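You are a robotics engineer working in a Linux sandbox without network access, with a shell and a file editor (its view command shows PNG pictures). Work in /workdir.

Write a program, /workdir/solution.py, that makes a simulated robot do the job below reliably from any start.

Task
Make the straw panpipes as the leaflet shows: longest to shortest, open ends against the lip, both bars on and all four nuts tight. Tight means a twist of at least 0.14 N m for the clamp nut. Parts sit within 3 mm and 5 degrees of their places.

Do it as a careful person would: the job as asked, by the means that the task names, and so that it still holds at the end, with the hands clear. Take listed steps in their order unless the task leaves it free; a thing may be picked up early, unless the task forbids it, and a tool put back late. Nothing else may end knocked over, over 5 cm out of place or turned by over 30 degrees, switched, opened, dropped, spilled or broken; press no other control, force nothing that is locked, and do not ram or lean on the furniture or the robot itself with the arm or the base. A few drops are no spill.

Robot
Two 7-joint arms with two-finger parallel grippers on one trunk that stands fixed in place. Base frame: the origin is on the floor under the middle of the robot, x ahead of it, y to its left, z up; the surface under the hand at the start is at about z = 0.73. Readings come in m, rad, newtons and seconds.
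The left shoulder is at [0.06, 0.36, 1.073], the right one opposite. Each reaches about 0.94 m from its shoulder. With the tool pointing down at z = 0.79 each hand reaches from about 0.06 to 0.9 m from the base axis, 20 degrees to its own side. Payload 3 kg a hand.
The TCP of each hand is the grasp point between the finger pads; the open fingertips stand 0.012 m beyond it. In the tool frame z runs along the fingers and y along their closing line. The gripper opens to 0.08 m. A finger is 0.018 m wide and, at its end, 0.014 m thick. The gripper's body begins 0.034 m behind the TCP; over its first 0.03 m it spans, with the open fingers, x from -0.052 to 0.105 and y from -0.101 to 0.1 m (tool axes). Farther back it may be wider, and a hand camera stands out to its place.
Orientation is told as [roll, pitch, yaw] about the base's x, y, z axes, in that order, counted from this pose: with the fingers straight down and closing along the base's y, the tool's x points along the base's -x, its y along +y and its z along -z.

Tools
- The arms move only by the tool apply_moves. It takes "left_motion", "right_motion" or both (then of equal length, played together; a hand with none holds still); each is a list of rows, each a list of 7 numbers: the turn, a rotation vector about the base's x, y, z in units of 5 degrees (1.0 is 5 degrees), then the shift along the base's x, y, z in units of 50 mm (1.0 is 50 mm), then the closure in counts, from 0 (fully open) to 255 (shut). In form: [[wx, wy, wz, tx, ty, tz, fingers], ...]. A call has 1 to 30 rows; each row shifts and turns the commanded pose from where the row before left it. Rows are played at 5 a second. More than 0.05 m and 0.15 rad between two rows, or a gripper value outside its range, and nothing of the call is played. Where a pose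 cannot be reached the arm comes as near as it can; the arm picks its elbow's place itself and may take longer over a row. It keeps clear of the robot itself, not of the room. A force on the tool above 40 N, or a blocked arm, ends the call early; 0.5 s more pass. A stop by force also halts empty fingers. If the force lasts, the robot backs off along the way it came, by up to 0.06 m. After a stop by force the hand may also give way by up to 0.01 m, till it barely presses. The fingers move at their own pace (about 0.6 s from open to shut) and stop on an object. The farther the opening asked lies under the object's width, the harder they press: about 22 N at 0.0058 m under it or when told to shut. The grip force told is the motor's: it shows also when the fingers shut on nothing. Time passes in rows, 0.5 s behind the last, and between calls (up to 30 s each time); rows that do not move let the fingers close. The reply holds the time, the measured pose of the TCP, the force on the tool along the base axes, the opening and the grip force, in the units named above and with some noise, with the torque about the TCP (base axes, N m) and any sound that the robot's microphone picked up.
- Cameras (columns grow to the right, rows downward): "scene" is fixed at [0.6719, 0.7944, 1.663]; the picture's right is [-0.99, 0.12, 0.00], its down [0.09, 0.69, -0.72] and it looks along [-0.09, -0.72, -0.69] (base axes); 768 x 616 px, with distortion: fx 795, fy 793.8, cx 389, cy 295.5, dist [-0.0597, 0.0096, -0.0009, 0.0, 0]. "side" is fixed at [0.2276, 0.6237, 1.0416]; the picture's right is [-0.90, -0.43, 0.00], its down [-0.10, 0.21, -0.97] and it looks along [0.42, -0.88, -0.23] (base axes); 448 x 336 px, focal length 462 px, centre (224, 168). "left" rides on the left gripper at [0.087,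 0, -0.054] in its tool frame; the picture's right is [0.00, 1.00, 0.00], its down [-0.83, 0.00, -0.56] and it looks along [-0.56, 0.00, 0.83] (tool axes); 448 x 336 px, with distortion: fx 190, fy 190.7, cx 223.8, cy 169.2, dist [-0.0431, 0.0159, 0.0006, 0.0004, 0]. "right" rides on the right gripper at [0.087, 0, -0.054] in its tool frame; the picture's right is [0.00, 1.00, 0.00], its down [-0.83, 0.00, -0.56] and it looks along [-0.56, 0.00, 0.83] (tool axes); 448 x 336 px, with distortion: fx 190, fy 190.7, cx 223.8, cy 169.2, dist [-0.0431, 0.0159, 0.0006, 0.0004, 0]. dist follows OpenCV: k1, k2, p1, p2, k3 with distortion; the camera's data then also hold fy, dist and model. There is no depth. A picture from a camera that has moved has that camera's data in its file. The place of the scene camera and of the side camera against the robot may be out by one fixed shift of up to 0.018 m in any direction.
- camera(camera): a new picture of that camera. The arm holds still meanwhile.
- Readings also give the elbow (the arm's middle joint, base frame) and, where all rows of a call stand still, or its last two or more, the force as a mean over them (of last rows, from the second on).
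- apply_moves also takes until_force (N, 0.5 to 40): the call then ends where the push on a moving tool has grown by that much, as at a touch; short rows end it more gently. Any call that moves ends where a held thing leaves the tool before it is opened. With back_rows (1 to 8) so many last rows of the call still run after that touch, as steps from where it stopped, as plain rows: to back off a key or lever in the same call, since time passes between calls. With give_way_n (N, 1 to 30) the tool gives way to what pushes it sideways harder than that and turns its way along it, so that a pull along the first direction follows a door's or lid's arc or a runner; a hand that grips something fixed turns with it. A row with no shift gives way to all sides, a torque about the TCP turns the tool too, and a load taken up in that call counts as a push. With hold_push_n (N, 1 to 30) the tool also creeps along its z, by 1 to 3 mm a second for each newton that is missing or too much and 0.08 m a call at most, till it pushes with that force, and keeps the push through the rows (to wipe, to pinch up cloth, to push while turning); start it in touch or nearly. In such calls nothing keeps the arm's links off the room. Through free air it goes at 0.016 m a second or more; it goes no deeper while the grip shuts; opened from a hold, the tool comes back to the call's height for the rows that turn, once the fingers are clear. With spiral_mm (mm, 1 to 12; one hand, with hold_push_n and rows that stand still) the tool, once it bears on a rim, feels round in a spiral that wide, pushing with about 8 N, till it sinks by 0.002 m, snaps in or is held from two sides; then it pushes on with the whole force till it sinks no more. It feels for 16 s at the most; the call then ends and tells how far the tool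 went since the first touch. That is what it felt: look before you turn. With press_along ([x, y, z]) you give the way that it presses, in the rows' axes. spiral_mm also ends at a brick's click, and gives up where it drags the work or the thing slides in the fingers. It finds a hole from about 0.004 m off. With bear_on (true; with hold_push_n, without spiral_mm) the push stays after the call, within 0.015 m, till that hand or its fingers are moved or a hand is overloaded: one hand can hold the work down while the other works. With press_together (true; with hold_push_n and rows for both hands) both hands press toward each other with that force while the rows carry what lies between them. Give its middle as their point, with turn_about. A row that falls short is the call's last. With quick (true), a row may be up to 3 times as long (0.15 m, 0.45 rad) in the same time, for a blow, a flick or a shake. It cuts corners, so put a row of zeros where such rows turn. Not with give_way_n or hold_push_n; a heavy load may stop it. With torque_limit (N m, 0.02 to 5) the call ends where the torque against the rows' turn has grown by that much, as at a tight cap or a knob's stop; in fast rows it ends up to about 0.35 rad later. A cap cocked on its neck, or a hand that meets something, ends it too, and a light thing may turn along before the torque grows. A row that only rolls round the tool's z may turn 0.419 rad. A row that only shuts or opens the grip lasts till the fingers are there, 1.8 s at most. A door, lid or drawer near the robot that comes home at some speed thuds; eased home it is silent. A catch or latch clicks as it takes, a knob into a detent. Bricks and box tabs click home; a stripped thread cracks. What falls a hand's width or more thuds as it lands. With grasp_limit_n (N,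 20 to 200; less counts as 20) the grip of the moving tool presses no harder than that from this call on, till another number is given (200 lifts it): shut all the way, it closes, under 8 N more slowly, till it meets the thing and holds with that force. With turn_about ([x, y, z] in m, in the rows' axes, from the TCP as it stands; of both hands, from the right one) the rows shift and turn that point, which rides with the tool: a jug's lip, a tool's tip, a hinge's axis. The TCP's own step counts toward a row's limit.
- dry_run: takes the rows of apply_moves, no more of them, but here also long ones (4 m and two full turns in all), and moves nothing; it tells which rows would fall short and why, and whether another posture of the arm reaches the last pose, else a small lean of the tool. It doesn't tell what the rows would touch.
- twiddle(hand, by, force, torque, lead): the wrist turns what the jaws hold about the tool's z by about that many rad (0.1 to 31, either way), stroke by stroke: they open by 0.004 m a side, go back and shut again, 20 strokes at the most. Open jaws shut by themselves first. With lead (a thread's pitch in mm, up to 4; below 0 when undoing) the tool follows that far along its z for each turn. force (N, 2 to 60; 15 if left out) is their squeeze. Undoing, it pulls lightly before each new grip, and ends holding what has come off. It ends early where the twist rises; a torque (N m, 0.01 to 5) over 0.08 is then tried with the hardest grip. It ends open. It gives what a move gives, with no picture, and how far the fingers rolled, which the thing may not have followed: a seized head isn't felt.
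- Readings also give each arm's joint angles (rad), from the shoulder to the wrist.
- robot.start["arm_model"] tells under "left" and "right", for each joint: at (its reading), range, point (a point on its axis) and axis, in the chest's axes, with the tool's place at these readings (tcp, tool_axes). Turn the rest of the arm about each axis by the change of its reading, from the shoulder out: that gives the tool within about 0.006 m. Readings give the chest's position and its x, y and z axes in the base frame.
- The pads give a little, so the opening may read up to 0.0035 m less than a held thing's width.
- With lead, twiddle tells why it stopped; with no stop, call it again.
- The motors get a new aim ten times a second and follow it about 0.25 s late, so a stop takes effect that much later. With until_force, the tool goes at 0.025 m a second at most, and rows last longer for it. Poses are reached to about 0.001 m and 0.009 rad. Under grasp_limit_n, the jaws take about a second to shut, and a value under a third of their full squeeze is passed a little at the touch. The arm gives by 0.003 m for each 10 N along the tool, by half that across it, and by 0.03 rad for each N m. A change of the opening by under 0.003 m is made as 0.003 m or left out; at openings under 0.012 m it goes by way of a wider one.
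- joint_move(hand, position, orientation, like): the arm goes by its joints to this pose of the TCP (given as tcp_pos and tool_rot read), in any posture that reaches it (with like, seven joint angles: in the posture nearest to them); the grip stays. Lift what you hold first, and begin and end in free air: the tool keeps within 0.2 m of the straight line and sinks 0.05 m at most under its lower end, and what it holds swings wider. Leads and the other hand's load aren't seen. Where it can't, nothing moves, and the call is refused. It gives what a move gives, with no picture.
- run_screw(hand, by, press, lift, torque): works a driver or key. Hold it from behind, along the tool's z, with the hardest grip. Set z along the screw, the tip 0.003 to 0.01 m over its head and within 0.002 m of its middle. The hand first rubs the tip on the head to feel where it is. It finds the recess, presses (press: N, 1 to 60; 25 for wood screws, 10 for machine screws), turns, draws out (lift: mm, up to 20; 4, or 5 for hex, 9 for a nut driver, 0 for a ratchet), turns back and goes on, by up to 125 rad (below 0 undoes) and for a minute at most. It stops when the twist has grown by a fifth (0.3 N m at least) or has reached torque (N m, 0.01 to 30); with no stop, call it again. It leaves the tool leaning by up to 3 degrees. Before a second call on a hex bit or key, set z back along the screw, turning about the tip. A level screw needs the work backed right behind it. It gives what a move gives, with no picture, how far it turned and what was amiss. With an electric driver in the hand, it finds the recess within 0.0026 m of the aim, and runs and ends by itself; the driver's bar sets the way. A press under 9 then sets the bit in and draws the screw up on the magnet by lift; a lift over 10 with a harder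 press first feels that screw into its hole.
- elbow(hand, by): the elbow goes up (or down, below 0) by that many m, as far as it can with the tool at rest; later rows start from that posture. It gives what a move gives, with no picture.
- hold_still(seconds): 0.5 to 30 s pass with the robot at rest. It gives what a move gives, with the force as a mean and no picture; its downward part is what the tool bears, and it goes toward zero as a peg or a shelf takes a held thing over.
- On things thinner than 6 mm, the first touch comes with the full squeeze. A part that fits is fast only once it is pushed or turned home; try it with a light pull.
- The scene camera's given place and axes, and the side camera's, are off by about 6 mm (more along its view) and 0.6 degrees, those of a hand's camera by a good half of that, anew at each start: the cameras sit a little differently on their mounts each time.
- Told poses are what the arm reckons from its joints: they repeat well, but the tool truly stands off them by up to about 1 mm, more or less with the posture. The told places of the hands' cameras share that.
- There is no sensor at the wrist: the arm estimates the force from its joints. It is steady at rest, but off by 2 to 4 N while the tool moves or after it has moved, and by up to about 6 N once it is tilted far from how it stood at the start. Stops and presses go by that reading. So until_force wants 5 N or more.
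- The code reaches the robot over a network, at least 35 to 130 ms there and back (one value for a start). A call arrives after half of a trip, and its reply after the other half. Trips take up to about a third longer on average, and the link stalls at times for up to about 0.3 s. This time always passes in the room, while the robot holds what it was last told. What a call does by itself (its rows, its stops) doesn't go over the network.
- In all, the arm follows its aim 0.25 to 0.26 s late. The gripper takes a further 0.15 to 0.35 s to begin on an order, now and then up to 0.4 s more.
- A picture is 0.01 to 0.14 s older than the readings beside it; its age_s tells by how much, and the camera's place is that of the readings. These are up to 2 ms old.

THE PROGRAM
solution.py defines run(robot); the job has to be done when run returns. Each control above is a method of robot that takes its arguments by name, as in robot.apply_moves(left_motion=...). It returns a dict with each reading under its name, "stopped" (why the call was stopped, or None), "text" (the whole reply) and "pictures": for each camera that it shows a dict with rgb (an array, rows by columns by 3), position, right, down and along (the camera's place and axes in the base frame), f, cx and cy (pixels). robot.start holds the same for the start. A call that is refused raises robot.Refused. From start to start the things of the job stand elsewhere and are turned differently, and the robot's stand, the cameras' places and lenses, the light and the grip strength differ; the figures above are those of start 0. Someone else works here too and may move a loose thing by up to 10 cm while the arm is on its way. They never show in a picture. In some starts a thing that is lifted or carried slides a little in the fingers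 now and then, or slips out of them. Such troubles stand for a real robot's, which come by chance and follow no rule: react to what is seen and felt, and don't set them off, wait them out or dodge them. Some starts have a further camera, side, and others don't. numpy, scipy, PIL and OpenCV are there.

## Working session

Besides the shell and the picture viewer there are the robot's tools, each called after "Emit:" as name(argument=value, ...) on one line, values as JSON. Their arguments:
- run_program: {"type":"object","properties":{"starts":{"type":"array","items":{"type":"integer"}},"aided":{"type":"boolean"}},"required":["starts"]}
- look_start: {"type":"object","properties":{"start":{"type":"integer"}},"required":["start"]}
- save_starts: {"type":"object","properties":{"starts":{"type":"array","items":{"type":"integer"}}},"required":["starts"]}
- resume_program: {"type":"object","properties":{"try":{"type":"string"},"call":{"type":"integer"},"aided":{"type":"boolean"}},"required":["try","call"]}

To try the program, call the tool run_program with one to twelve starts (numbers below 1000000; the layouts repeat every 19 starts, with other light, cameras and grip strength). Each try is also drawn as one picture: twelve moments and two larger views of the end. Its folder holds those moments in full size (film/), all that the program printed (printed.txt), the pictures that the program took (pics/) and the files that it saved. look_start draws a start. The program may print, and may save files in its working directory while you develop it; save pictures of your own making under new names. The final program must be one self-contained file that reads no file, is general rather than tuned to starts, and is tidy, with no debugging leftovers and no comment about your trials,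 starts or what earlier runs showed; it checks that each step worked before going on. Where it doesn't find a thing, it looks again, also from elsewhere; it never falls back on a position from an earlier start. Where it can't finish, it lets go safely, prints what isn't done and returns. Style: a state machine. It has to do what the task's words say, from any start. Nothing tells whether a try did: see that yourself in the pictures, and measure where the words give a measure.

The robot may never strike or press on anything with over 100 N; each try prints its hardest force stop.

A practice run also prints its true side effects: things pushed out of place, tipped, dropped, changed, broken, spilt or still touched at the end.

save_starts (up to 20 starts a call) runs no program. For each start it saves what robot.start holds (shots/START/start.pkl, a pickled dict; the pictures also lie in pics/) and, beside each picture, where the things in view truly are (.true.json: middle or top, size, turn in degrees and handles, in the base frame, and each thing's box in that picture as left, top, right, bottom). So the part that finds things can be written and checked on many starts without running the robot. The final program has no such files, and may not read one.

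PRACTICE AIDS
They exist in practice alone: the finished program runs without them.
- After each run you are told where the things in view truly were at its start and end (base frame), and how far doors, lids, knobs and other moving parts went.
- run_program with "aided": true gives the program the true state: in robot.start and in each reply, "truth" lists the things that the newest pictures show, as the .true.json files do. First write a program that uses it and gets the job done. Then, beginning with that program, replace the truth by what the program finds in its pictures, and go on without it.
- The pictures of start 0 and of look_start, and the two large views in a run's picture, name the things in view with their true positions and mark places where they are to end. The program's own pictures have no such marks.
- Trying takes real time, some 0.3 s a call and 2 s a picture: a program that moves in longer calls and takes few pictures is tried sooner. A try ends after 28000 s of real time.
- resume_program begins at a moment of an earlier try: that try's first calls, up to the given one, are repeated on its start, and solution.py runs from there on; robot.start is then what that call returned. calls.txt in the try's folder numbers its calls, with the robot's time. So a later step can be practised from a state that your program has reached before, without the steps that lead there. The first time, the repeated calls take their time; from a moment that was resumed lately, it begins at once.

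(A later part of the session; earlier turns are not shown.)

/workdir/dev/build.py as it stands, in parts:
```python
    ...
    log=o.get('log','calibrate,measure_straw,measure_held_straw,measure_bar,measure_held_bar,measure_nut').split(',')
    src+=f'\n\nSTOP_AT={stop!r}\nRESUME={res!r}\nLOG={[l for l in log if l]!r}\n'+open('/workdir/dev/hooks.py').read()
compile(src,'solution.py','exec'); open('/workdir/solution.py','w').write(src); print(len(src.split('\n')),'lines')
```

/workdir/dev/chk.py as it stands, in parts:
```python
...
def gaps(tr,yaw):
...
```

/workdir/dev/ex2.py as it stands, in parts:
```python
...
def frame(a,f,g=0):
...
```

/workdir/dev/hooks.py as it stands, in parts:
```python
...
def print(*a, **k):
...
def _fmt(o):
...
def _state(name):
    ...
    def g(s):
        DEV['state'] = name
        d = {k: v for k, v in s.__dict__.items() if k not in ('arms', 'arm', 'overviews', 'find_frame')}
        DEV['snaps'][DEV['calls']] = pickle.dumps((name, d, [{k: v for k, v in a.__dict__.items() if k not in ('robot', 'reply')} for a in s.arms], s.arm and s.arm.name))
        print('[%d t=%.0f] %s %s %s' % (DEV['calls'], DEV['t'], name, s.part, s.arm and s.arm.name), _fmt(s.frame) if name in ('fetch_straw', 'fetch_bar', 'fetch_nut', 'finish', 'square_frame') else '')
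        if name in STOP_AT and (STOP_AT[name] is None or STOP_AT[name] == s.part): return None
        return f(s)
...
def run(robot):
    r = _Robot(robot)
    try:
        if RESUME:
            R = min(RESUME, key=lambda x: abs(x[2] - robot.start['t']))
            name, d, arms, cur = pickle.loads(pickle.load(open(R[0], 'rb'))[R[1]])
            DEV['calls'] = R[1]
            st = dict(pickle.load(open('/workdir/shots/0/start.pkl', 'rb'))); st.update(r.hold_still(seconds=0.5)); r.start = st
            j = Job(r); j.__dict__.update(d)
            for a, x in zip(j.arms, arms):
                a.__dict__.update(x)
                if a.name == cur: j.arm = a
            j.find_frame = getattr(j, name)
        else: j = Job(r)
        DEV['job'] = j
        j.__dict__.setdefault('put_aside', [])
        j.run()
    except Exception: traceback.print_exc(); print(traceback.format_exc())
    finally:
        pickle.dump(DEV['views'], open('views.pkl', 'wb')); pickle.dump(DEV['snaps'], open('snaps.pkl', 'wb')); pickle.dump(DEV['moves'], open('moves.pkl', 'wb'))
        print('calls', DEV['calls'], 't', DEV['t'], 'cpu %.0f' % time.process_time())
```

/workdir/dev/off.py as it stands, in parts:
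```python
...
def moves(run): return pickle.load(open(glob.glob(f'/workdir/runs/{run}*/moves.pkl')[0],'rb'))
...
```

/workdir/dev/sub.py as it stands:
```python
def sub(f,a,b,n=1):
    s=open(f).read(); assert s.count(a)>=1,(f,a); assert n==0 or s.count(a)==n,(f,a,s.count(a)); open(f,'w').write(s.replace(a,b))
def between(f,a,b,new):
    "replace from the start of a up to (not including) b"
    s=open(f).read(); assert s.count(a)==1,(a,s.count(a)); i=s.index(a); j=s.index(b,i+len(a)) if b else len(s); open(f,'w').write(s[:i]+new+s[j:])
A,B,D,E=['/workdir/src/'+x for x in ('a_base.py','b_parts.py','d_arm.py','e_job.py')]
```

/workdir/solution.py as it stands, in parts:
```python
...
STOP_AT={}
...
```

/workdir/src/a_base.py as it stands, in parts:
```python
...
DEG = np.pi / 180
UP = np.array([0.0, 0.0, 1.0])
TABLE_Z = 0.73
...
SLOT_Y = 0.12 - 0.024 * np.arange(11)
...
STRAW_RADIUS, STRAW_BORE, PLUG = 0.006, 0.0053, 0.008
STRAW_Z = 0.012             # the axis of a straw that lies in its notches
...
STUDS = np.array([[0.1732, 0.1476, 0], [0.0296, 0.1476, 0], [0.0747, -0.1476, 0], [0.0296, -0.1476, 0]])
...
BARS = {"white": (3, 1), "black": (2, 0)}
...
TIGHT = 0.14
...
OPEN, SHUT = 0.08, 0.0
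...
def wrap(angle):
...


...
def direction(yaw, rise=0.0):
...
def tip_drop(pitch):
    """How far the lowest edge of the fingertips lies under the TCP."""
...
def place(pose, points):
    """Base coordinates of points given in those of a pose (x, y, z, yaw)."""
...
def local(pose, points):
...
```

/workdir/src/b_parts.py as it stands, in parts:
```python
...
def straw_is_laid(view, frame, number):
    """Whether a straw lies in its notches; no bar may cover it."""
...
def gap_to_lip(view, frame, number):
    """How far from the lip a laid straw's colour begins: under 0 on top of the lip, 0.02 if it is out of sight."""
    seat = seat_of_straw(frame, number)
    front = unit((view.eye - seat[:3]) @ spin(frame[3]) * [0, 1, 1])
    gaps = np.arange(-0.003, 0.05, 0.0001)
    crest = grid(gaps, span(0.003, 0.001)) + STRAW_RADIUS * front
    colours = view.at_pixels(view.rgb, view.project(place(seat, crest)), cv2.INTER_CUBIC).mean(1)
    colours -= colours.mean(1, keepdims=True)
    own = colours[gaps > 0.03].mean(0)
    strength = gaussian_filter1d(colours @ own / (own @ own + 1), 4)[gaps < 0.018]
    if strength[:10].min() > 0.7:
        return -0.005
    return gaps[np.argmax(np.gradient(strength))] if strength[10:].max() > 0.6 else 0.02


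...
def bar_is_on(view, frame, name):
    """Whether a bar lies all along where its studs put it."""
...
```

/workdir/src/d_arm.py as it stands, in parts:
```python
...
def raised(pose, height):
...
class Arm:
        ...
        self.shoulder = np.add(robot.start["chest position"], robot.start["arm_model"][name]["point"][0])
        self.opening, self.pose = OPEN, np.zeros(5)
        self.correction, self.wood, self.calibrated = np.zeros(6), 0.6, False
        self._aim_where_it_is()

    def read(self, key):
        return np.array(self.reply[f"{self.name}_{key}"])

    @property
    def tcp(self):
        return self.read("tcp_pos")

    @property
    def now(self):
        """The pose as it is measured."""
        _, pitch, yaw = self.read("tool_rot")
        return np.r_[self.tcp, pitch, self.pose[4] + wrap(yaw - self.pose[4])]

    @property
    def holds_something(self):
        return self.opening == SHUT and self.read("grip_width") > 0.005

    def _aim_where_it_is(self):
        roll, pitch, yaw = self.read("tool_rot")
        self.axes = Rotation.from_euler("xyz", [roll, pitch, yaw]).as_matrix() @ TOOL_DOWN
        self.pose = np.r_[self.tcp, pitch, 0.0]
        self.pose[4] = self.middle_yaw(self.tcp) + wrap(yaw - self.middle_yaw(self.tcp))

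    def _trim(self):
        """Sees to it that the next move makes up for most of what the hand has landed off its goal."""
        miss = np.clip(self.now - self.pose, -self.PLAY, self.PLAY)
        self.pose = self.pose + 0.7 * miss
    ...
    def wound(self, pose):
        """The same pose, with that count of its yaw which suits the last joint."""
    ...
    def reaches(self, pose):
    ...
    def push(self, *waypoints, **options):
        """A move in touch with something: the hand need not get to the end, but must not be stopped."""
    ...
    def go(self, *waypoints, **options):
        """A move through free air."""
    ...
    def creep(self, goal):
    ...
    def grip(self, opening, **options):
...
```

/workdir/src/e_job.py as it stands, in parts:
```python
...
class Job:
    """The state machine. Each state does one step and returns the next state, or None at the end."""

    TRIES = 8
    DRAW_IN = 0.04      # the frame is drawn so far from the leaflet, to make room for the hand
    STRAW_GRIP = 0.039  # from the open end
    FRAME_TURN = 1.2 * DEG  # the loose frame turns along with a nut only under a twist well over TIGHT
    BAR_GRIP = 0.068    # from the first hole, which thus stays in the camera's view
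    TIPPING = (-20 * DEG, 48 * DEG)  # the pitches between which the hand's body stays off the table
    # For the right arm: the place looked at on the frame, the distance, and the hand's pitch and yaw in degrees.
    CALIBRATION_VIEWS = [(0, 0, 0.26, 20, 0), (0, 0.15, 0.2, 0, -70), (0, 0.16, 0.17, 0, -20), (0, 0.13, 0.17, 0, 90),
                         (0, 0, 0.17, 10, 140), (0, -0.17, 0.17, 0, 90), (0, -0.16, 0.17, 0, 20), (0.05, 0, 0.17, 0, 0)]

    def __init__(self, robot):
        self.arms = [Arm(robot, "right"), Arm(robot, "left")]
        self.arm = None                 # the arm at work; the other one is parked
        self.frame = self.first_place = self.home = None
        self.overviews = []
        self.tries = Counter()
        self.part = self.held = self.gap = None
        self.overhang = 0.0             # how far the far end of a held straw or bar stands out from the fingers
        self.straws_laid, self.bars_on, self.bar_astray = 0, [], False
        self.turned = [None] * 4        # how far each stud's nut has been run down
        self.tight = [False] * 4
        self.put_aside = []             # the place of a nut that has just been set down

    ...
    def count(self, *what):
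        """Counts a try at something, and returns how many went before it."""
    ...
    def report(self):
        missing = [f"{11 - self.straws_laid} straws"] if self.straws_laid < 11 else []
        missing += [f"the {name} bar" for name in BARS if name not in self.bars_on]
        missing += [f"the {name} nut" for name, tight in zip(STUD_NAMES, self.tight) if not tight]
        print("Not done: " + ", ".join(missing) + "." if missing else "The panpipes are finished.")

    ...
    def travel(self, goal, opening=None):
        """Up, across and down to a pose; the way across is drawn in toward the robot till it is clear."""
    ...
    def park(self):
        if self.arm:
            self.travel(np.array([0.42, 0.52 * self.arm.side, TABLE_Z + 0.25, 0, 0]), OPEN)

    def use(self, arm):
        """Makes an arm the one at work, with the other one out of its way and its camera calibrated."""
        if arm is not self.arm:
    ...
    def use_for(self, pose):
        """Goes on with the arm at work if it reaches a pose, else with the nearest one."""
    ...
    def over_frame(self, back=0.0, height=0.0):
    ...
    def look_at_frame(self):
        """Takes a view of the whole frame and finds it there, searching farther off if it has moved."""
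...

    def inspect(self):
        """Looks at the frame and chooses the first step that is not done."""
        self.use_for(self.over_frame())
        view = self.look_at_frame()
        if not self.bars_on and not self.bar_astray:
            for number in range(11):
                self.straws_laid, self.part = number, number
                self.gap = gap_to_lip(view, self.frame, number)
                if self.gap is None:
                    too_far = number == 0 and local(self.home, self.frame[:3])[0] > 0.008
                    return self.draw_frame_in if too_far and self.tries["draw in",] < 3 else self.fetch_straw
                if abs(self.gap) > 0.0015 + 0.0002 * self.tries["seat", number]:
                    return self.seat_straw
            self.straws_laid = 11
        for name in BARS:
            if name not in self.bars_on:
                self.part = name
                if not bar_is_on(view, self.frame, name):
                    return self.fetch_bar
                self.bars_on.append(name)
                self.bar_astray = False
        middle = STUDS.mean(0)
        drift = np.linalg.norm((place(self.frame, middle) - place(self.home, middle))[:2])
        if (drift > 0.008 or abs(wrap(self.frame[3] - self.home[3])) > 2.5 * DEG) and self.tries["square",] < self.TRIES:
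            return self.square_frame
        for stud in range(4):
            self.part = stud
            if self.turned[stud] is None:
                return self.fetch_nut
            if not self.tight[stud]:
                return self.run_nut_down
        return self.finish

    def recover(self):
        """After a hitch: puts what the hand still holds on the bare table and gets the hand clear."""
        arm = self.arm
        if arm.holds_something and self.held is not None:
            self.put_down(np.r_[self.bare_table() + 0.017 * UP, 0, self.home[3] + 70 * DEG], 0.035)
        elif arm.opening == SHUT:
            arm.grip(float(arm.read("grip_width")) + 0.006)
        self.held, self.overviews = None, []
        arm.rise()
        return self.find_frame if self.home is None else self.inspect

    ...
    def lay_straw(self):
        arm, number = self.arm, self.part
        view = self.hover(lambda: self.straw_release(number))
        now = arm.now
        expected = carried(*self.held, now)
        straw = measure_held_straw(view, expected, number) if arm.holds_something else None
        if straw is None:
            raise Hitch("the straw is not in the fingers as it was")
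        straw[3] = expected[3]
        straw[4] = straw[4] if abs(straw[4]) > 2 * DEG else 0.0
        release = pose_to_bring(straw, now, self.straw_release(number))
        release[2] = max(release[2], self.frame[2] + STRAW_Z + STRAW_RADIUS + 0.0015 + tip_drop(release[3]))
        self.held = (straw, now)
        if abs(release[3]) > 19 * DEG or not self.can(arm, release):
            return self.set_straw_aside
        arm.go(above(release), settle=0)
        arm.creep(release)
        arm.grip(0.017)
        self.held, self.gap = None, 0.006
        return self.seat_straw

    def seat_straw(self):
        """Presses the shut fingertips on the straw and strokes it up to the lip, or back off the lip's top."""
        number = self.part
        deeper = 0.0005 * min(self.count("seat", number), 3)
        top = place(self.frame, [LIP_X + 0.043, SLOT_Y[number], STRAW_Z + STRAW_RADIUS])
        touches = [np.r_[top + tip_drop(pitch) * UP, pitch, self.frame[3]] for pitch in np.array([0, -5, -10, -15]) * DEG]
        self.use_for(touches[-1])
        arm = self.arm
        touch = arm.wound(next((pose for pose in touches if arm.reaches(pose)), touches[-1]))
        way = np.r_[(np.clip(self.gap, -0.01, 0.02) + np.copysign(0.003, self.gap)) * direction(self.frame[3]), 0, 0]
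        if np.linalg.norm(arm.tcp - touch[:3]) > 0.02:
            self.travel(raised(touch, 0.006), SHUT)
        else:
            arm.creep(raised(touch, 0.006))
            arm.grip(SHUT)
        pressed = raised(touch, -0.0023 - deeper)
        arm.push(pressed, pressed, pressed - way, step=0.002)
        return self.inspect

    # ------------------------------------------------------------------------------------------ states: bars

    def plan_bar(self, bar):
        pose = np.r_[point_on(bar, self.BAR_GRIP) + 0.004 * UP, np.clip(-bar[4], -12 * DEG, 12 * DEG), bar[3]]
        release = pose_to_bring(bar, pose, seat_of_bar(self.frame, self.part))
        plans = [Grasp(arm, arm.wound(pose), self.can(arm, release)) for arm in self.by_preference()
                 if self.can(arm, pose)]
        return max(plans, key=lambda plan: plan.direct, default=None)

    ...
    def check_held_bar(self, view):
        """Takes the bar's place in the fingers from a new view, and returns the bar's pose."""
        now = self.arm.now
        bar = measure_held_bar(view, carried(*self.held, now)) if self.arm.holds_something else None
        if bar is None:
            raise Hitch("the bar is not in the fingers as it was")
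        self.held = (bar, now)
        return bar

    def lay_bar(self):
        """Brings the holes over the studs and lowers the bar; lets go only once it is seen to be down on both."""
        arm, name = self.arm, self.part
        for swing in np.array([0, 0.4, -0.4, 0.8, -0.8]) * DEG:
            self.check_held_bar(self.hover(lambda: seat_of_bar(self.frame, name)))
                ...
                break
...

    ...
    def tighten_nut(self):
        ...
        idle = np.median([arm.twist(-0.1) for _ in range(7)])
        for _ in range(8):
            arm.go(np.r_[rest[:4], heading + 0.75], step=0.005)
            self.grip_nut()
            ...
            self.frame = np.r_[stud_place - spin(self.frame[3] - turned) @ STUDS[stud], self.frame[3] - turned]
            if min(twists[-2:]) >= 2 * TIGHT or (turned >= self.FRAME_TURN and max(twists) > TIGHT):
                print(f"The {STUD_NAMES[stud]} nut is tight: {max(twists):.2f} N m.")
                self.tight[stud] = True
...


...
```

View /tmp/m.png

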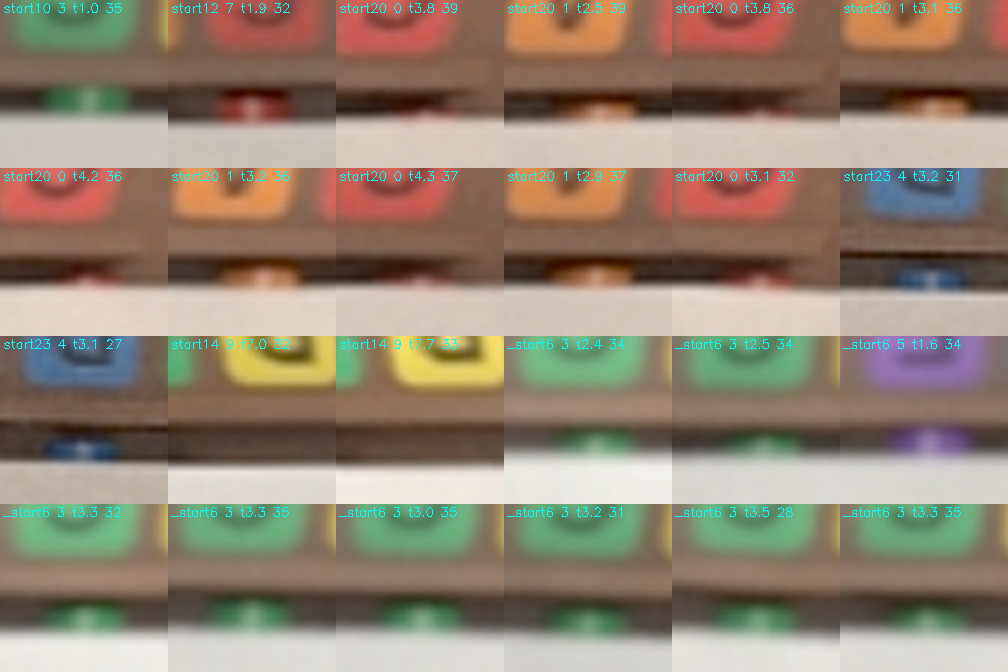

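```bash
cd /workdir; python3 - <<'E'
exec(open('/workdir/dev/sub.py').read())
sub(B,'''under 0 on top of the lip, 0.02 if it is out of sight."""''','''under 0 if on top of it, 6 mm if out of sight."""''')
sub(B,'''if strength[10:].max() > 0.6 else 0.02''','''if strength[10:].max() > 0.55 else 0.006''')
between(E,'''    def inspect(self):''','''        for stud in range(4):
            self.part = stud''','''    def inspect(self):
        """Looks at the frame and chooses the first step that is not done."""
        if self.arm.is_tangled:
            self.park()
        self.use_for(self.over_frame())
        view = self.look_at_frame()
        if not self.bars_on and not self.bar_astray:
            self.straws_laid = next((n for n in range(11) if not straw_is_laid(view, self.frame, n)), 11)
        if not self.bar_astray:
            self.gaps = [gap_to_lip(view, self.frame, number) for number in range(self.straws_laid)]
            for self.part, gap in enumerate(self.gaps):
                tries = self.tries["seat", self.part, bool(self.bars_on)]
                if abs(gap) > 0.0012 + 0.0003 * tries and tries < 6:
                    return self.seat_straw
        if self.straws_laid < 11:
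            self.part = self.straws_laid
            too_far = self.part == 0 and local(self.home, self.frame[:3])[0] > 0.008
            return self.draw_frame_in if too_far and self.tries["draw in",] < 3 else self.fetch_straw
        for name in BARS:
            if name not in self.bars_on:
                self.part = name
                if not bar_is_on(view, self.frame, name):
                    return self.fetch_bar
                self.bars_on.append(name)
                self.bar_astray = False
        if self.frame_has_strayed() and self.tries["square",] < self.TRIES:
            return self.square_frame
''')
sub(E,'''    def recover(self):''','''    def frame_has_strayed(self):
        """Whether the frame is well off its working place, or is getting far from where it stood at first."""
        middles = np.array([place(pose, STUDS.mean(0))[:2] for pose in (self.frame, self.home, self.first_place)])
        from_home, from_first = np.linalg.norm(middles[1:] - middles[0], axis=1)
        return from_home > 0.015 or from_first > self.DRAW_IN + 0.006 or abs(wrap(self.frame[3] - self.home[3])) > 6 * DEG

    def recover(self):''')
sub(E,'''self.part = self.held = self.gap = None''','''self.part = self.held = None''')
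sub(E,'''        self.straws_laid, self.bars_on, self.bar_astray = 0, [], False
''','''        self.straws_laid, self.gaps = 0, []
        self.bars_on, self.bar_astray = [], False
''')
sub(E,'''        self.held, self.gap = None, 0.006
''','''        self.held, self.gaps = None, self.gaps[:number] + [0.006]
''')
between(E,'''    def seat_straw(self):''','''    # ------------------------------------------------------------------------------------------ states: bars''','''    def seat_straw(self):
        """Sets the fingertips astride the straw's top and strokes it up to the lip, or back off the lip's top."""
        number, gap = self.part, self.gaps[self.part]
        deeper = 0.0005 * min(self.count("seat", number, bool(self.bars_on)), 3)
        stroke = np.clip(gap + np.copysign(0.003, gap), -0.01, 0.01)
        height = STRAW_Z + np.sqrt(STRAW_RADIUS ** 2 - (self.ASTRIDE / 2) ** 2)
        top = place(self.frame, [self.BETWEEN_RAILS + stroke / 2, SLOT_Y[number], height])
        touches = [np.r_[top + tip_drop(pitch) * UP, pitch, self.frame[3]] for pitch in -5 * DEG * np.arange(4)]
        self.use_for(touches[-1])
        arm = self.arm
        touch = arm.wound(next((pose for pose in touches if arm.reaches(pose)), touches[-1]))
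        if np.linalg.norm(arm.tcp - touch[:3]) > 0.02:
            self.travel(raised(touch, 0.008), self.ASTRIDE)
        else:
            arm.creep(raised(touch, 0.008))
            arm.grip(self.ASTRIDE)
        pressed = raised(touch, -0.002 - deeper)
        arm.push(pressed, pressed, pressed - np.r_[stroke * direction(self.frame[3]), 0, 0], step=0.002)
        return self.inspect

''')
sub(E,'''    FRAME_TURN = 1.2''','''    ASTRIDE = 0.0085    # the opening with which the fingertips stroke a straw
    BETWEEN_RAILS = 0.0535  # and the middle of their way
    FRAME_TURN = 1.2''')
sub(E,'''        missing += [f"the {name} bar"''','''        missing += [f"straw {number + 1} at the lip" for number, gap in enumerate(self.gaps) if abs(gap) > 0.003]
        missing += [f"the {name} bar"''')
sub(E,'''            self.travel(np.array([0.42, 0.52 * self.arm.side, TABLE_Z + 0.25, 0, 0]), OPEN)
''','''            self.travel(np.array([0.42, 0.52 * self.arm.side, TABLE_Z + 0.25, 0, 0]), OPEN)
            if self.arm.is_tangled:
                self.arm.untangle()
''')
sub(D,'''    def _aim_where_it_is(self):''','''    @property
    def is_tangled(self):
        """Whether the shoulder has swung round to its far side, where it soon meets its limit."""
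        return abs(self.read("joint angles")[0]) > 1.6

    def untangle(self):
        """Goes back to a posture like the first one; the hand must be in free air."""
        try:
            self.reply = self.robot.joint_move(hand=self.name, position=self.tcp.tolist(),
                                               orientation=self.read("tool_rot").tolist(),
                                               like=list(self.robot.start[f"{self.name}_joint angles"]))
        except self.robot.Refused as refusal:
            print(f"The {self.name} arm keeps its posture: {refusal}")
        self._aim_where_it_is()

    def _aim_where_it_is(self):''')
# bars
sub(E,'''np.array([0, 0.4, -0.4, 0.8, -0.8]) * DEG''','''np.array([0, -0.3, 0.3, 0, -0.55, 0.55]) * DEG''')
sub(E,'''        self.held = (bar, now)
        return bar''','''        bar[3] = now[4] + np.clip(wrap(bar[3] - now[4]) / 2, -0.003, 0.003)  # the pads keep it in line with the hand
        self.held = (bar, now)
        return bar''')
# tightening
sub(E,'''        for _ in range(8):
            arm.go(np.r_[rest[:4], heading + 0.75], step=0.005)''','''        firm_strokes = 0
        for _ in range(8):
            arm.go(np.r_[rest[:4], heading + 0.75], step=0.005)''')
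sub(E,'''            if min(twists[-2:]) >= 2 * TIGHT or (turned >= self.FRAME_TURN and max(twists) > TIGHT):
''','''            firm_strokes += np.convolve(twists, np.ones(4) / 4).max() > 1.4 * TIGHT  # a weak grip slips round the knob
            if min(twists[-2:]) >= 2 * TIGHT or firm_strokes > 1 or (turned >= self.FRAME_TURN and max(twists) > TIGHT):
''')
s=open('dev/hooks.py').read()
s=s.replace("st.update(r.hold_still(seconds=0.5)); r.start = st","st0 = dict(st); st.update(r.hold_still(seconds=0.5)); r.start = st")
s=s.replace("            j.find_frame = getattr(j, name)","            j.find_frame = getattr(j, name); r.start = st0")
s=s.replace("        if name in STOP_AT","        if name in ('seat_straw', 'finish', 'fetch_bar', 'fetch_nut'): print('     gaps', _fmt(np.array(s.gaps)))\n        if name in STOP_AT")
open('dev/hooks.py','w').write(s)
E
grep -n "^\[" runs/034_start13/log.txt | sed -n '/377/,+1p'; grep -n "^\[" runs/034_start9/log.txt | sed -n 14,24p | cut -c1-50; python3 dev/build.py resume=034_start14:995,034_start13:377,034_start9:95 stop=start_nut,fetch_bar log=measure_nut
```

```text
105:[377 t=605] inspect black right 
106:[380 t=609] fetch_nut 0 right [592.1, -319.1, 736.3, -5.8]
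20:[84 t=123] lay_straw 2 right 
22:[89 t=131] seat_straw 2 right 
23:[92 t=136] inspect 2 right 
24:[95 t=139] fetch_straw 3 right [592.7, -219.9, 
26:[104 t=155] lay_straw 3 right 
28:[109 t=164] seat_straw 3 right 
29:[112 t=170] inspect 3 right 
30:[115 t=172] seat_straw 3 right 
31:[118 t=180] inspect 3 right 
32:[121 t=182] fetch_straw 4 right [592.7, -219.8,
34:[130 t=196] lay_straw 4 right 
[('/workdir/runs/034_start14/snaps.pkl', 995, 1306.5), ('/workdir/runs/034_start13/snaps.pkl', 377, 604.8), ('/workdir/runs/034_start9/snaps.pkl', 95, 139.3)]
1840 lines
```

```bash
cd /workdir; python3 dev/build.py resume=034_start14:995,034_start13:377,034_start9:92 stop=start_nut,fetch_bar log=measure_nut
```

```text
[('/workdir/runs/034_start14/snaps.pkl', 995, 1306.5), ('/workdir/runs/034_start13/snaps.pkl', 377, 604.8), ('/workdir/runs/034_start9/snaps.pkl', 92, 136.5)]
1840 lines
```

Emit:
resume_program(try="034_start9", call=92, aided=true)

```text
start 9: the program ran to its end; ended at 459 s after 210 calls; force stops 0; side effects: none; picture: runs/035_start9/film.png
truly, at the start (base frame, m): panpipe frame middle [0.724, -0.22, 0.752], turned -90.0 degrees; long straw pipe middle [0.656, -0.477, 0.75], turned -90.0 degrees; long straw pipe middle [0.643, 0.121, 0.75], turned -90.0 degrees; long straw pipe middle [0.633, -0.603, 0.75], turned -90.0 degrees; long straw pipe middle [0.628, 0.205, 0.75], turned -90.0 degrees; long straw pipe middle [0.619, 0.037, 0.75], turned -90.0 degrees; long straw pipe middle [0.612, -0.519, 0.749], turned -90.0 degrees; long straw pipe middle [0.604, -0.005, 0.75], turned -90.0 degrees; short straw pipe middle [0.6, 0.163, 0.75], turned -90.0 degrees; short straw pipe middle [0.595, -0.561, 0.75], turned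 -90.0 degrees; short straw pipe middle [0.589, 0.079, 0.75], turned -90.0 degrees; short straw pipe middle [0.587, -0.435, 0.75], turned -90.0 degrees; clamp bar middle [0.526, -0.224, 0.748], turned -89.0 degrees; clamp bar middle [0.57, -0.223, 0.748], turned -89.0 degrees; clamp nut middle [0.786, 0.041, 0.743], turned 144.0 degrees; clamp nut middle [0.727, -0.433, 0.743], turned 117.0 degrees
truly, at the end (base frame, m): panpipe frame middle [0.683, -0.219, 0.752], turned -90.0 degrees; long straw pipe middle [0.716, -0.1, 0.748], turned -90.0 degrees; long straw pipe middle [0.704, -0.122, 0.748], turned -90.0 degrees; long straw pipe middle [0.694, -0.147, 0.748], turned -90.0 degrees; long straw pipe middle [0.691, -0.171, 0.748], turned -90.0 degrees; long straw pipe middle [0.68, -0.195, 0.748], turned -90.0 degrees; long straw pipe middle [0.673, -0.219, 0.748], turned -90.0 degrees; long straw pipe middle [0.665, -0.244, 0.748], turned -90.0 degrees; short straw pipe middle [0.661, -0.267, 0.748], turned -90.0 degrees; short straw pipe middle [0.657, -0.291, 0.748], turned -90.0 degrees; short straw pipe middle [0.65, -0.315, 0.748], turned -90.0 degrees; short straw pipe middle [0.649, -0.339, 0.748], turned -90.0 degrees; clamp bar middle [0.523, -0.224, 0.748], turned -90.0 degrees; clamp bar middle [0.567, -0.224, 0.748], turned -90.0 degrees; clamp nut middle [0.786, 0.041, 0.743], turned 144.0 degrees; clamp nut middle [0.727, -0.433, 0.743], turned 117.0 degrees
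Not done: the white bar, the black bar, the rear left nut, the front left nut, the rear right nut, the front right nut.
calls 302 t 459.1 cpu 25
```

Emit:
resume_program(try="034_start14", call=995, aided=true)

```text
start 14: the program ran to its end; ended at 1410 s after 59 calls; force stops 0; side effects: none; picture: runs/036_start14/film.png
truly, at the start (base frame, m): panpipe frame middle [0.723, -0.288, 0.752], turned -90.0 degrees; long straw pipe middle [0.654, -0.558, 0.75], turned -87.0 degrees; long straw pipe middle [0.643, 0.071, 0.75], turned -90.0 degrees; long straw pipe middle [0.637, -0.685, 0.75], turned -87.0 degrees; long straw pipe middle [0.628, 0.155, 0.75], turned -90.0 degrees; long straw pipe middle [0.619, -0.013, 0.75], turned -90.0 degrees; long straw pipe middle [0.612, -0.603, 0.749], turned -87.0 degrees; long straw pipe middle [0.604, -0.055, 0.75], turned -90.0 degrees; short straw pipe middle [0.6, 0.113, 0.75], turned -90.0 degrees; short straw pipe middle [0.597, -0.645, 0.75], turned -87.0 degrees; short straw pipe middle [0.589, 0.029, 0.75], turned -90.0 degrees; short straw pipe middle [0.583, -0.52, 0.75], turned -87.0 degrees; clamp bar middle [0.533, -0.263, 0.748], turned -90.0 degrees; clamp bar middle [0.577, -0.263, 0.748], turned -90.0 degrees; clamp nut middle [0.807, -0.006, 0.743], turned -104.0 degrees; clamp nut middle [0.791, -0.571, 0.743], turned 5.0 degrees
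truly, at the end (base frame, m): panpipe frame middle [0.681, -0.288, 0.752], turned -91.0 degrees; long straw pipe middle [0.717, -0.168, 0.748], turned -90.0 degrees; long straw pipe middle [0.704, -0.193, 0.748], turned -91.0 degrees; long straw pipe middle [0.694, -0.216, 0.748], turned -91.0 degrees; long straw pipe middle [0.689, -0.24, 0.748], turned -91.0 degrees; long straw pipe middle [0.679, -0.264, 0.748], turned -91.0 degrees; long straw pipe middle [0.671, -0.288, 0.748], turned -91.0 degrees; long straw pipe middle [0.664, -0.312, 0.748], turned -91.0 degrees; short straw pipe middle [0.661, -0.337, 0.748], turned -91.0 degrees; short straw pipe middle [0.655, -0.359, 0.748], turned -91.0 degrees; short straw pipe middle [0.648, -0.384, 0.748], turned -91.0 degrees; short straw pipe middle [0.646, -0.408, 0.748], turned -91.0 degrees; clamp bar middle [0.62, -0.288, 0.759], turned -91.0 degrees; clamp bar middle [0.715, -0.288, 0.759], turned -109.0 degrees; clamp nut middle [0.622, -0.139, 0.771], turned -121.0 degrees; clamp nut middle [0.618, -0.435, 0.771], turned 8.0 degrees
The panpipes are finished.
calls 1054 t 1410.0 cpu 3
```

Emit:
resume_program(try="034_start13", call=377, aided=true)

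```text
start 13: the program ran to its end; ended at 641 s after 21 calls; force stops 0; side effects: pp nut3 is still touched; picture: runs/037_start13/film.png
truly, at the start (base frame, m): panpipe frame middle [0.723, -0.32, 0.752], turned -90.0 degrees; long straw pipe middle [0.656, -0.577, 0.75], turned -90.0 degrees; long straw pipe middle [0.644, 0.021, 0.75], turned -90.0 degrees; long straw pipe middle [0.633, -0.703, 0.75], turned -90.0 degrees; long straw pipe middle [0.628, 0.105, 0.75], turned -90.0 degrees; long straw pipe middle [0.619, -0.063, 0.75], turned -90.0 degrees; long straw pipe middle [0.612, -0.619, 0.749], turned -90.0 degrees; long straw pipe middle [0.604, -0.105, 0.75], turned -90.0 degrees; short straw pipe middle [0.601, 0.063, 0.75], turned -90.0 degrees; short straw pipe middle [0.595, -0.661, 0.75], turned -90.0 degrees; short straw pipe middle [0.59, -0.021, 0.75], turned -90.0 degrees; short straw pipe middle [0.587, -0.535, 0.75], turned -90.0 degrees; clamp bar middle [0.542, -0.319, 0.748], turned -90.0 degrees; clamp bar middle [0.586, -0.318, 0.748], turned -90.0 degrees; clamp nut middle [0.827, -0.077, 0.738], turned -14.0 degrees; clamp nut middle [0.802, -0.549, 0.743], turned 135.0 degrees
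truly, at the end (base frame, m): panpipe frame middle [0.682, -0.319, 0.752], turned -90.0 degrees; long straw pipe middle [0.717, -0.199, 0.748], turned -90.0 degrees; long straw pipe middle [0.704, -0.223, 0.748], turned -90.0 degrees; long straw pipe middle [0.694, -0.247, 0.748], turned -90.0 degrees; long straw pipe middle [0.689, -0.271, 0.748], turned -90.0 degrees; long straw pipe middle [0.68, -0.294, 0.748], turned -90.0 degrees; long straw pipe middle [0.671, -0.318, 0.748], turned -90.0 degrees; long straw pipe middle [0.664, -0.343, 0.748], turned -90.0 degrees; short straw pipe middle [0.661, -0.367, 0.748], turned -90.0 degrees; short straw pipe middle [0.655, -0.391, 0.748], turned -90.0 degrees; short straw pipe middle [0.649, -0.414, 0.748], turned 65.0 degrees; short straw pipe middle [0.647, -0.438, 0.748], turned -90.0 degrees; clamp bar middle [0.621, -0.319, 0.759], turned -90.0 degrees; clamp bar middle [0.716, -0.32, 0.759], turned -109.0 degrees; clamp nut middle [0.827, -0.077, 0.738], turned -14.0 degrees; clamp nut middle [0.802, -0.549, 0.743], turned 135.0 degrees
Not done: the rear left nut, the front left nut, the rear right nut, the front right nut.
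calls 398 t 640.9 cpu 2
```

```bash
cd /workdir; grep -v "inspect\|lay_straw" runs/035_*/log.txt | cut -c1-130; for r in 036 037; do cut -c1-170 runs/${r}_*/log.txt; echo; done
```

```text
[96 t=140] fetch_straw 3 right [592.8, -220.0, 736.2, 3.9]
[114 t=169] seat_straw 3 right 
     gaps [-0.4, -0.6, -0.5, 6.0]
[120 t=177] fetch_straw 4 right [592.9, -219.8, 736.2, 3.1]
[134 t=198] seat_straw 4 right 
     gaps [-0.6, -0.5, -0.4, 1.3, 6.0]
[140 t=206] fetch_straw 5 right [592.5, -219.7, 736.2, 3.5]
[154 t=227] seat_straw 5 right 
     gaps [-0.4, -0.5, -0.4, 1.5, -0.4, 6.0]
[160 t=235] seat_straw 5 right 
     gaps [-0.5, -0.4, -0.3, 1.3, -0.3, 2.7]
[166 t=244] fetch_straw 6 right [592.8, -219.7, 736.2, 3.4]
[180 t=266] seat_straw 6 right 
     gaps [-0.5, -0.5, -0.4, 1.2, -0.4, 0.9, 6.0]
[186 t=274] seat_straw 6 right 
     gaps [-0.4, -0.6, -0.5, 1.3, -0.4, 0.9, 2.3]
[192 t=284] seat_straw 6 right 
     gaps [-0.4, -0.3, -0.4, 1.2, -0.4, 1.0, 2.2]
[198 t=294] fetch_straw 7 right [592.7, -219.9, 736.2, 3.5]
[213 t=317] seat_straw 7 right 
     gaps [-0.5, -0.5, -0.4, 1.2, -0.4, 0.8, -0.5, 6.0]
[219 t=325] fetch_straw 8 right [592.6, -219.7, 736.2, 2.6]
[234 t=347] seat_straw 8 right 
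     gaps [-0.6, -0.6, -0.5, 1.0, -0.4, 0.8, -0.4, -0.4, 6.0]
[240 t=356] fetch_straw 9 right [592.5, -219.9, 736.2, 2.9]
[255 t=378] seat_straw 9 right 
     gaps [-0.6, -0.6, -0.4, 1.2, -0.4, 0.9, -0.5, -0.4, 1.2, 6.0]
[261 t=386] fetch_straw 10 right [592.2, -219.7, 736.2, 1.6]
[278 t=417] seat_straw 10 right 
     gaps [-0.6, -0.6, -0.6, 1.1, -0.4, 1.0, -0.4, -0.3, 1.3, -0.4, 6.0]
[284 t=425] seat_straw 10 right 
     gaps [-0.5, -0.6, -0.4, 1.3, -0.4, 0.9, -0.5, -0.4, 1.2, -0.5, 6.3]
[290 t=437] seat_straw 10 right 
     gaps [-0.5, -0.6, -0.4, 1.2, -0.5, 0.8, -0.5, -0.5, 1.2, -0.6, 5.9]
[296 t=448] seat_straw 10 right 
     gaps [-0.7, -0.6, -0.6, 1.0, -0.5, 0.8, -0.5, -0.5, 1.1, -0.5, 4.6]
[302 t=459] fetch_bar white right [592.3, -219.7, 736.2, 0.8]
     gaps [-0.6, -0.6, -0.7, 1.1, -0.5, 0.9, -0.5, -0.4, 1.2, -0.3, 0.8]
Not done: the white bar, the black bar, the rear left nut, the front left nut, the rear right nut, the front right nut.
calls 302 t 459.1 cpu 25
[996 t=1308] inspect 3 right 
[999 t=1312] seat_straw 7 right 
     gaps [0.5, 0.1, 0.4, 0.5, 0.5, 0.5, 0.6, 2.6, 2.1, 6.0, 1.2]
[1002 t=1320] inspect 7 right 
[1005 t=1323] seat_straw 7 right 
     gaps [0.7, 0.2, 0.5, 0.6, 0.6, 0.5, 0.6, 2.0, 2.1, 6.0, 1.3]
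[1008 t=1330] inspect 7 right 
[1011 t=1334] seat_straw 7 right 
     gaps [0.4, -0.0, 0.5, 0.5, 0.5, 0.5, 0.5, 1.9, 2.1, 6.0, 1.2]
[1014 t=1340] inspect 7 right 
[1017 t=1343] seat_straw 8 right 
     gaps [0.4, 0.2, 0.4, 0.5, 0.5, 0.4, 0.5, 1.9, 2.3, 6.0, 1.2]
[1020 t=1351] inspect 8 right 
[1023 t=1354] seat_straw 8 right 
     gaps [0.7, 0.2, 0.5, 0.6, 0.7, 0.5, 0.6, 1.8, 2.3, 6.0, 1.2]
[1026 t=1361] inspect 8 right 
[1029 t=1364] seat_straw 8 right 
     gaps [0.6, 0.1, 0.5, 0.6, 0.6, 0.5, 0.4, 1.6, 2.0, 6.0, 1.2]
[1032 t=1372] inspect 8 right 
[1035 t=1374] seat_straw 9 right 
     gaps [0.3, -0.1, 0.4, 0.4, 0.4, 0.4, 0.4, 1.4, 2.0, 6.0, 1.2]
[1038 t=1382] inspect 9 right 
[1041 t=1385] seat_straw 9 right 
     gaps [0.6, 0.2, 0.5, 0.6, 0.6, 0.6, 0.4, 1.5, 1.9, 6.0, 1.2]
[1044 t=1393] inspect 9 right 
[1047 t=1396] seat_straw 9 right 
     gaps [0.7, 0.1, 0.5, 0.5, 0.6, 0.5, 0.4, 1.5, 2.0, 2.7, 1.2]
[1050 t=1404] inspect 9 right 
[1053 t=1407] finish 3 right [590.4, -286.8, 736.0, -12.9]
     gaps [0.5, -0.1, 0.6, 0.5, 0.5, 0.4, 0.3, 1.6, 2.1, -0.0, 1.1]
The panpipes are finished.
calls 1054 t 1410.0 cpu 3

[378 t=606] inspect black right 
[383 t=617] fetch_nut 0 right [592.4, -318.9, 736.3, -6.3]
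     gaps []
     392 measure_nut [734.8, -24.2, 744.6, -14.6, 39.5]
[398 t=641] start_nut 0 right 
Not done: the rear left nut, the front left nut, the rear right nut, the front right nut.
calls 398 t 640.9 cpu 2
```

```bash
cd /workdir; python3 - <<'E'
exec(open('/workdir/dev/off.py').read())
for r in ['035','036']:
    M=moves(r)
    for i,m in enumerate(M[:-1]):
        if m[1]=='seat_straw' and M[i+1][1]!='seat_straw':
            c,st,n,p,o,q,stp,rows,tr=m
            near=lambda tr:min((t for t in tr if 'straw' in t['name']),key=lambda t:abs(t['centre'][1]-p[1]))
            print(c,p.round(4)[:3],'err',((q['tcp_pos']-p[:3])*1000).round(1),'F',np.round(np.array(q['contact_force'])-M[i-1][5]['contact_force'],1),'w %.1f'%(q['grip_width']*1000),'way %.1f'%(rows[3]*50),near(M[i-1][8])['centre'],near(tr)['centre'],near(M[i+1][8])['centre'][0],[t['centre'][0] for t in tr if 'frame' in t['name']])
E
sed -n '283,288p' runs/035_start9/calls.txt | cut -c1-150; wc -l runs/035_start9/calls.txt
```

```text
117 [ 0.6415 -0.1713  0.7624] err [0.1 0.3 1.7] F [ 2.1 -1.8  4.2] w 8.5 way -8.9 [0.694, -0.171, 0.748] [0.691, -0.171, 0.748] 0.691 [0.683]
137 [ 0.6416 -0.1954  0.7624] err [1.1 0.2 1.8] F [ 1.4 -0.7  1.7] w 7.8 way -9.0 [0.686, -0.195, 0.748] [0.68, -0.195, 0.748] 0.68 [0.683]
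157 [ 0.6415 -0.2195  0.7624] err [-0.  -0.   1.4] F [ 1.7 -0.2  4.4] w 8.5 way -9.3 [0.677, -0.219, 0.748] [0.676, -0.219, 0.748] 0.676 [0.683]
163 [ 0.6431 -0.2195  0.7619] err [1.6 0.1 2.5] F [1.6 1.8 3.3] w 8.0 way -5.9 [0.676, -0.219, 0.748] [0.674, -0.219, 0.748] 0.674 [0.683]
183 [ 0.6415 -0.2433  0.7624] err [ 1.2 -0.3  1.7] F [ 2.3 -0.2  3. ] w 7.8 way -9.2 [0.672, -0.242, 0.748] [0.668, -0.243, 0.748] 0.668 [0.683]
189 [ 0.6434 -0.2436  0.7619] err [ 0.2 -0.3  0.9] F [-0.9  0.5  2.6] w 10.0 way -5.1 [0.668, -0.243, 0.748] [0.668, -0.243, 0.748] 0.668 [0.683]
195 [ 0.6436 -0.2434  0.7614] err [ 2.4 -0.4  2.6] F [ 1.6 -0.2  5.8] w 7.8 way -5.4 [0.668, -0.243, 0.748] [0.666, -0.243, 0.748] 0.665 [0.683]
216 [ 0.6419 -0.2674  0.7624] err [0.9 0.1 1.9] F [ 3.  -1.4  2.6] w 8.2 way -8.9 [0.667, -0.267, 0.748] [0.662, -0.267, 0.748] 0.662 [0.683]
237 [ 0.6415 -0.2916  0.7624] err [-0.2  0.4  1.8] F [-0.6  1.3  5.1] w 8.3 way -9.0 [0.663, -0.291, 0.748] [0.657, -0.291, 0.748] 0.657 [0.683]
258 [ 0.6416 -0.3155  0.7624] err [ 1.3 -0.   2. ] F [ 1.3 -0.1  3.3] w 7.8 way -9.0 [0.656, -0.315, 0.748] [0.651, -0.315, 0.748] 0.651 [0.683]
281 [ 0.6416 -0.3396  0.7624] err [ 0.4 -0.2  0.3] F [1.  1.5 4.2] w 10.0 way -9.2 [0.655, -0.339, 0.748] [0.655, -0.34, 0.748] 0.655 [0.683]
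287 [ 0.6416 -0.3397  0.7619] err [0.1 0.4 3.8] F [-2.2  0.7  8.3] w 2.0 way -9.7 [0.655, -0.34, 0.748] [0.655, -0.339, 0.748] 0.655 [0.683]
293 [ 0.6417 -0.3399  0.7614] err [-0.   0.4  1.3] F [1.6 1.3 2.2] w 10.0 way -8.8 [0.655, -0.339, 0.748] [0.653, -0.339, 0.748] 0.653 [0.683]
299 [ 0.6422 -0.3397  0.7609] err [ 2.5 -0.4  4.1] F [ 0.6 -0.4  5.9] w 7.7 way -7.7 [0.653, -0.339, 0.748] [0.65, -0.338, 0.748] 0.649 [0.683]
1002 [ 0.6423 -0.336   0.7622] err [ 0.5 -0.4  1.7] F [ 3.5 -0.8  2.5] w 9.0 way -5.4 [0.664, -0.337, 0.748] [0.663, -0.337, 0.748] 0.663 [0.682]
1008 [ 0.6424 -0.336   0.7617] err [ 1.4 -0.8  2.3] F [ 0.1 -2.   3.7] w 8.5 way -4.9 [0.663, -0.337, 0.748] [0.663, -0.337, 0.748] 0.663 [0.682]
1014 [ 0.6422 -0.3359  0.7612] err [ 2.4 -0.6  2.8] F [ 1.1 -1.4  5. ] w 8.5 way -5.1 [0.663, -0.337, 0.748] [0.663, -0.337, 0.748] 0.663 [0.682]
1020 [ 0.6418 -0.3599  0.7622] err [0.2 0.3 1.8] F [ 1.4 -1.4  2.6] w 8.8 way -5.7 [0.657, -0.361, 0.748] [0.657, -0.36, 0.748] 0.657 [0.682]
1026 [ 0.6415 -0.36    0.7617] err [2.  0.2 2.3] F [2.2 1.3 4.2] w 8.3 way -5.6 [0.657, -0.36, 0.748] [0.657, -0.36, 0.748] 0.657 [0.682]
1032 [ 0.6421 -0.3597  0.7612] err [ 2.2 -0.2  2.9] F [4.6 0.2 7.1] w 8.5 way -5.0 [0.657, -0.36, 0.748] [0.655, -0.36, 0.748] 0.655 [0.681]
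1038 [ 0.6381 -0.3842  0.7622] err [ 0.7 -0.7  1.7] F [2.9 0.9 4.8] w 8.5 way -9.2 [0.655, -0.385, 0.748] [0.653, -0.385, 0.748] 0.653 [0.681]
1044 [ 0.6379 -0.3837  0.7617] err [-0.5 -1.1  2.4] F [ 3.2 -4.4  3.5] w 8.8 way -9.3 [0.653, -0.385, 0.748] [0.651, -0.385, 0.748] 0.651 [0.681]
1050 [ 0.6397 -0.3838  0.7612] err [-0.6  0.2  1.8] F [-1.3  1.2  7.4] w 9.2 way -6.1 [0.651, -0.385, 0.748] [0.648, -0.384, 0.748] 0.648 [0.681]
283 425.4 s apply_moves
284 425.5 s camera
285 427.4 s apply_moves
286 430.3 s apply_moves
287 433.8 s apply_moves
288 435.1 s apply_moves
302 runs/035_start9/calls.txt
```

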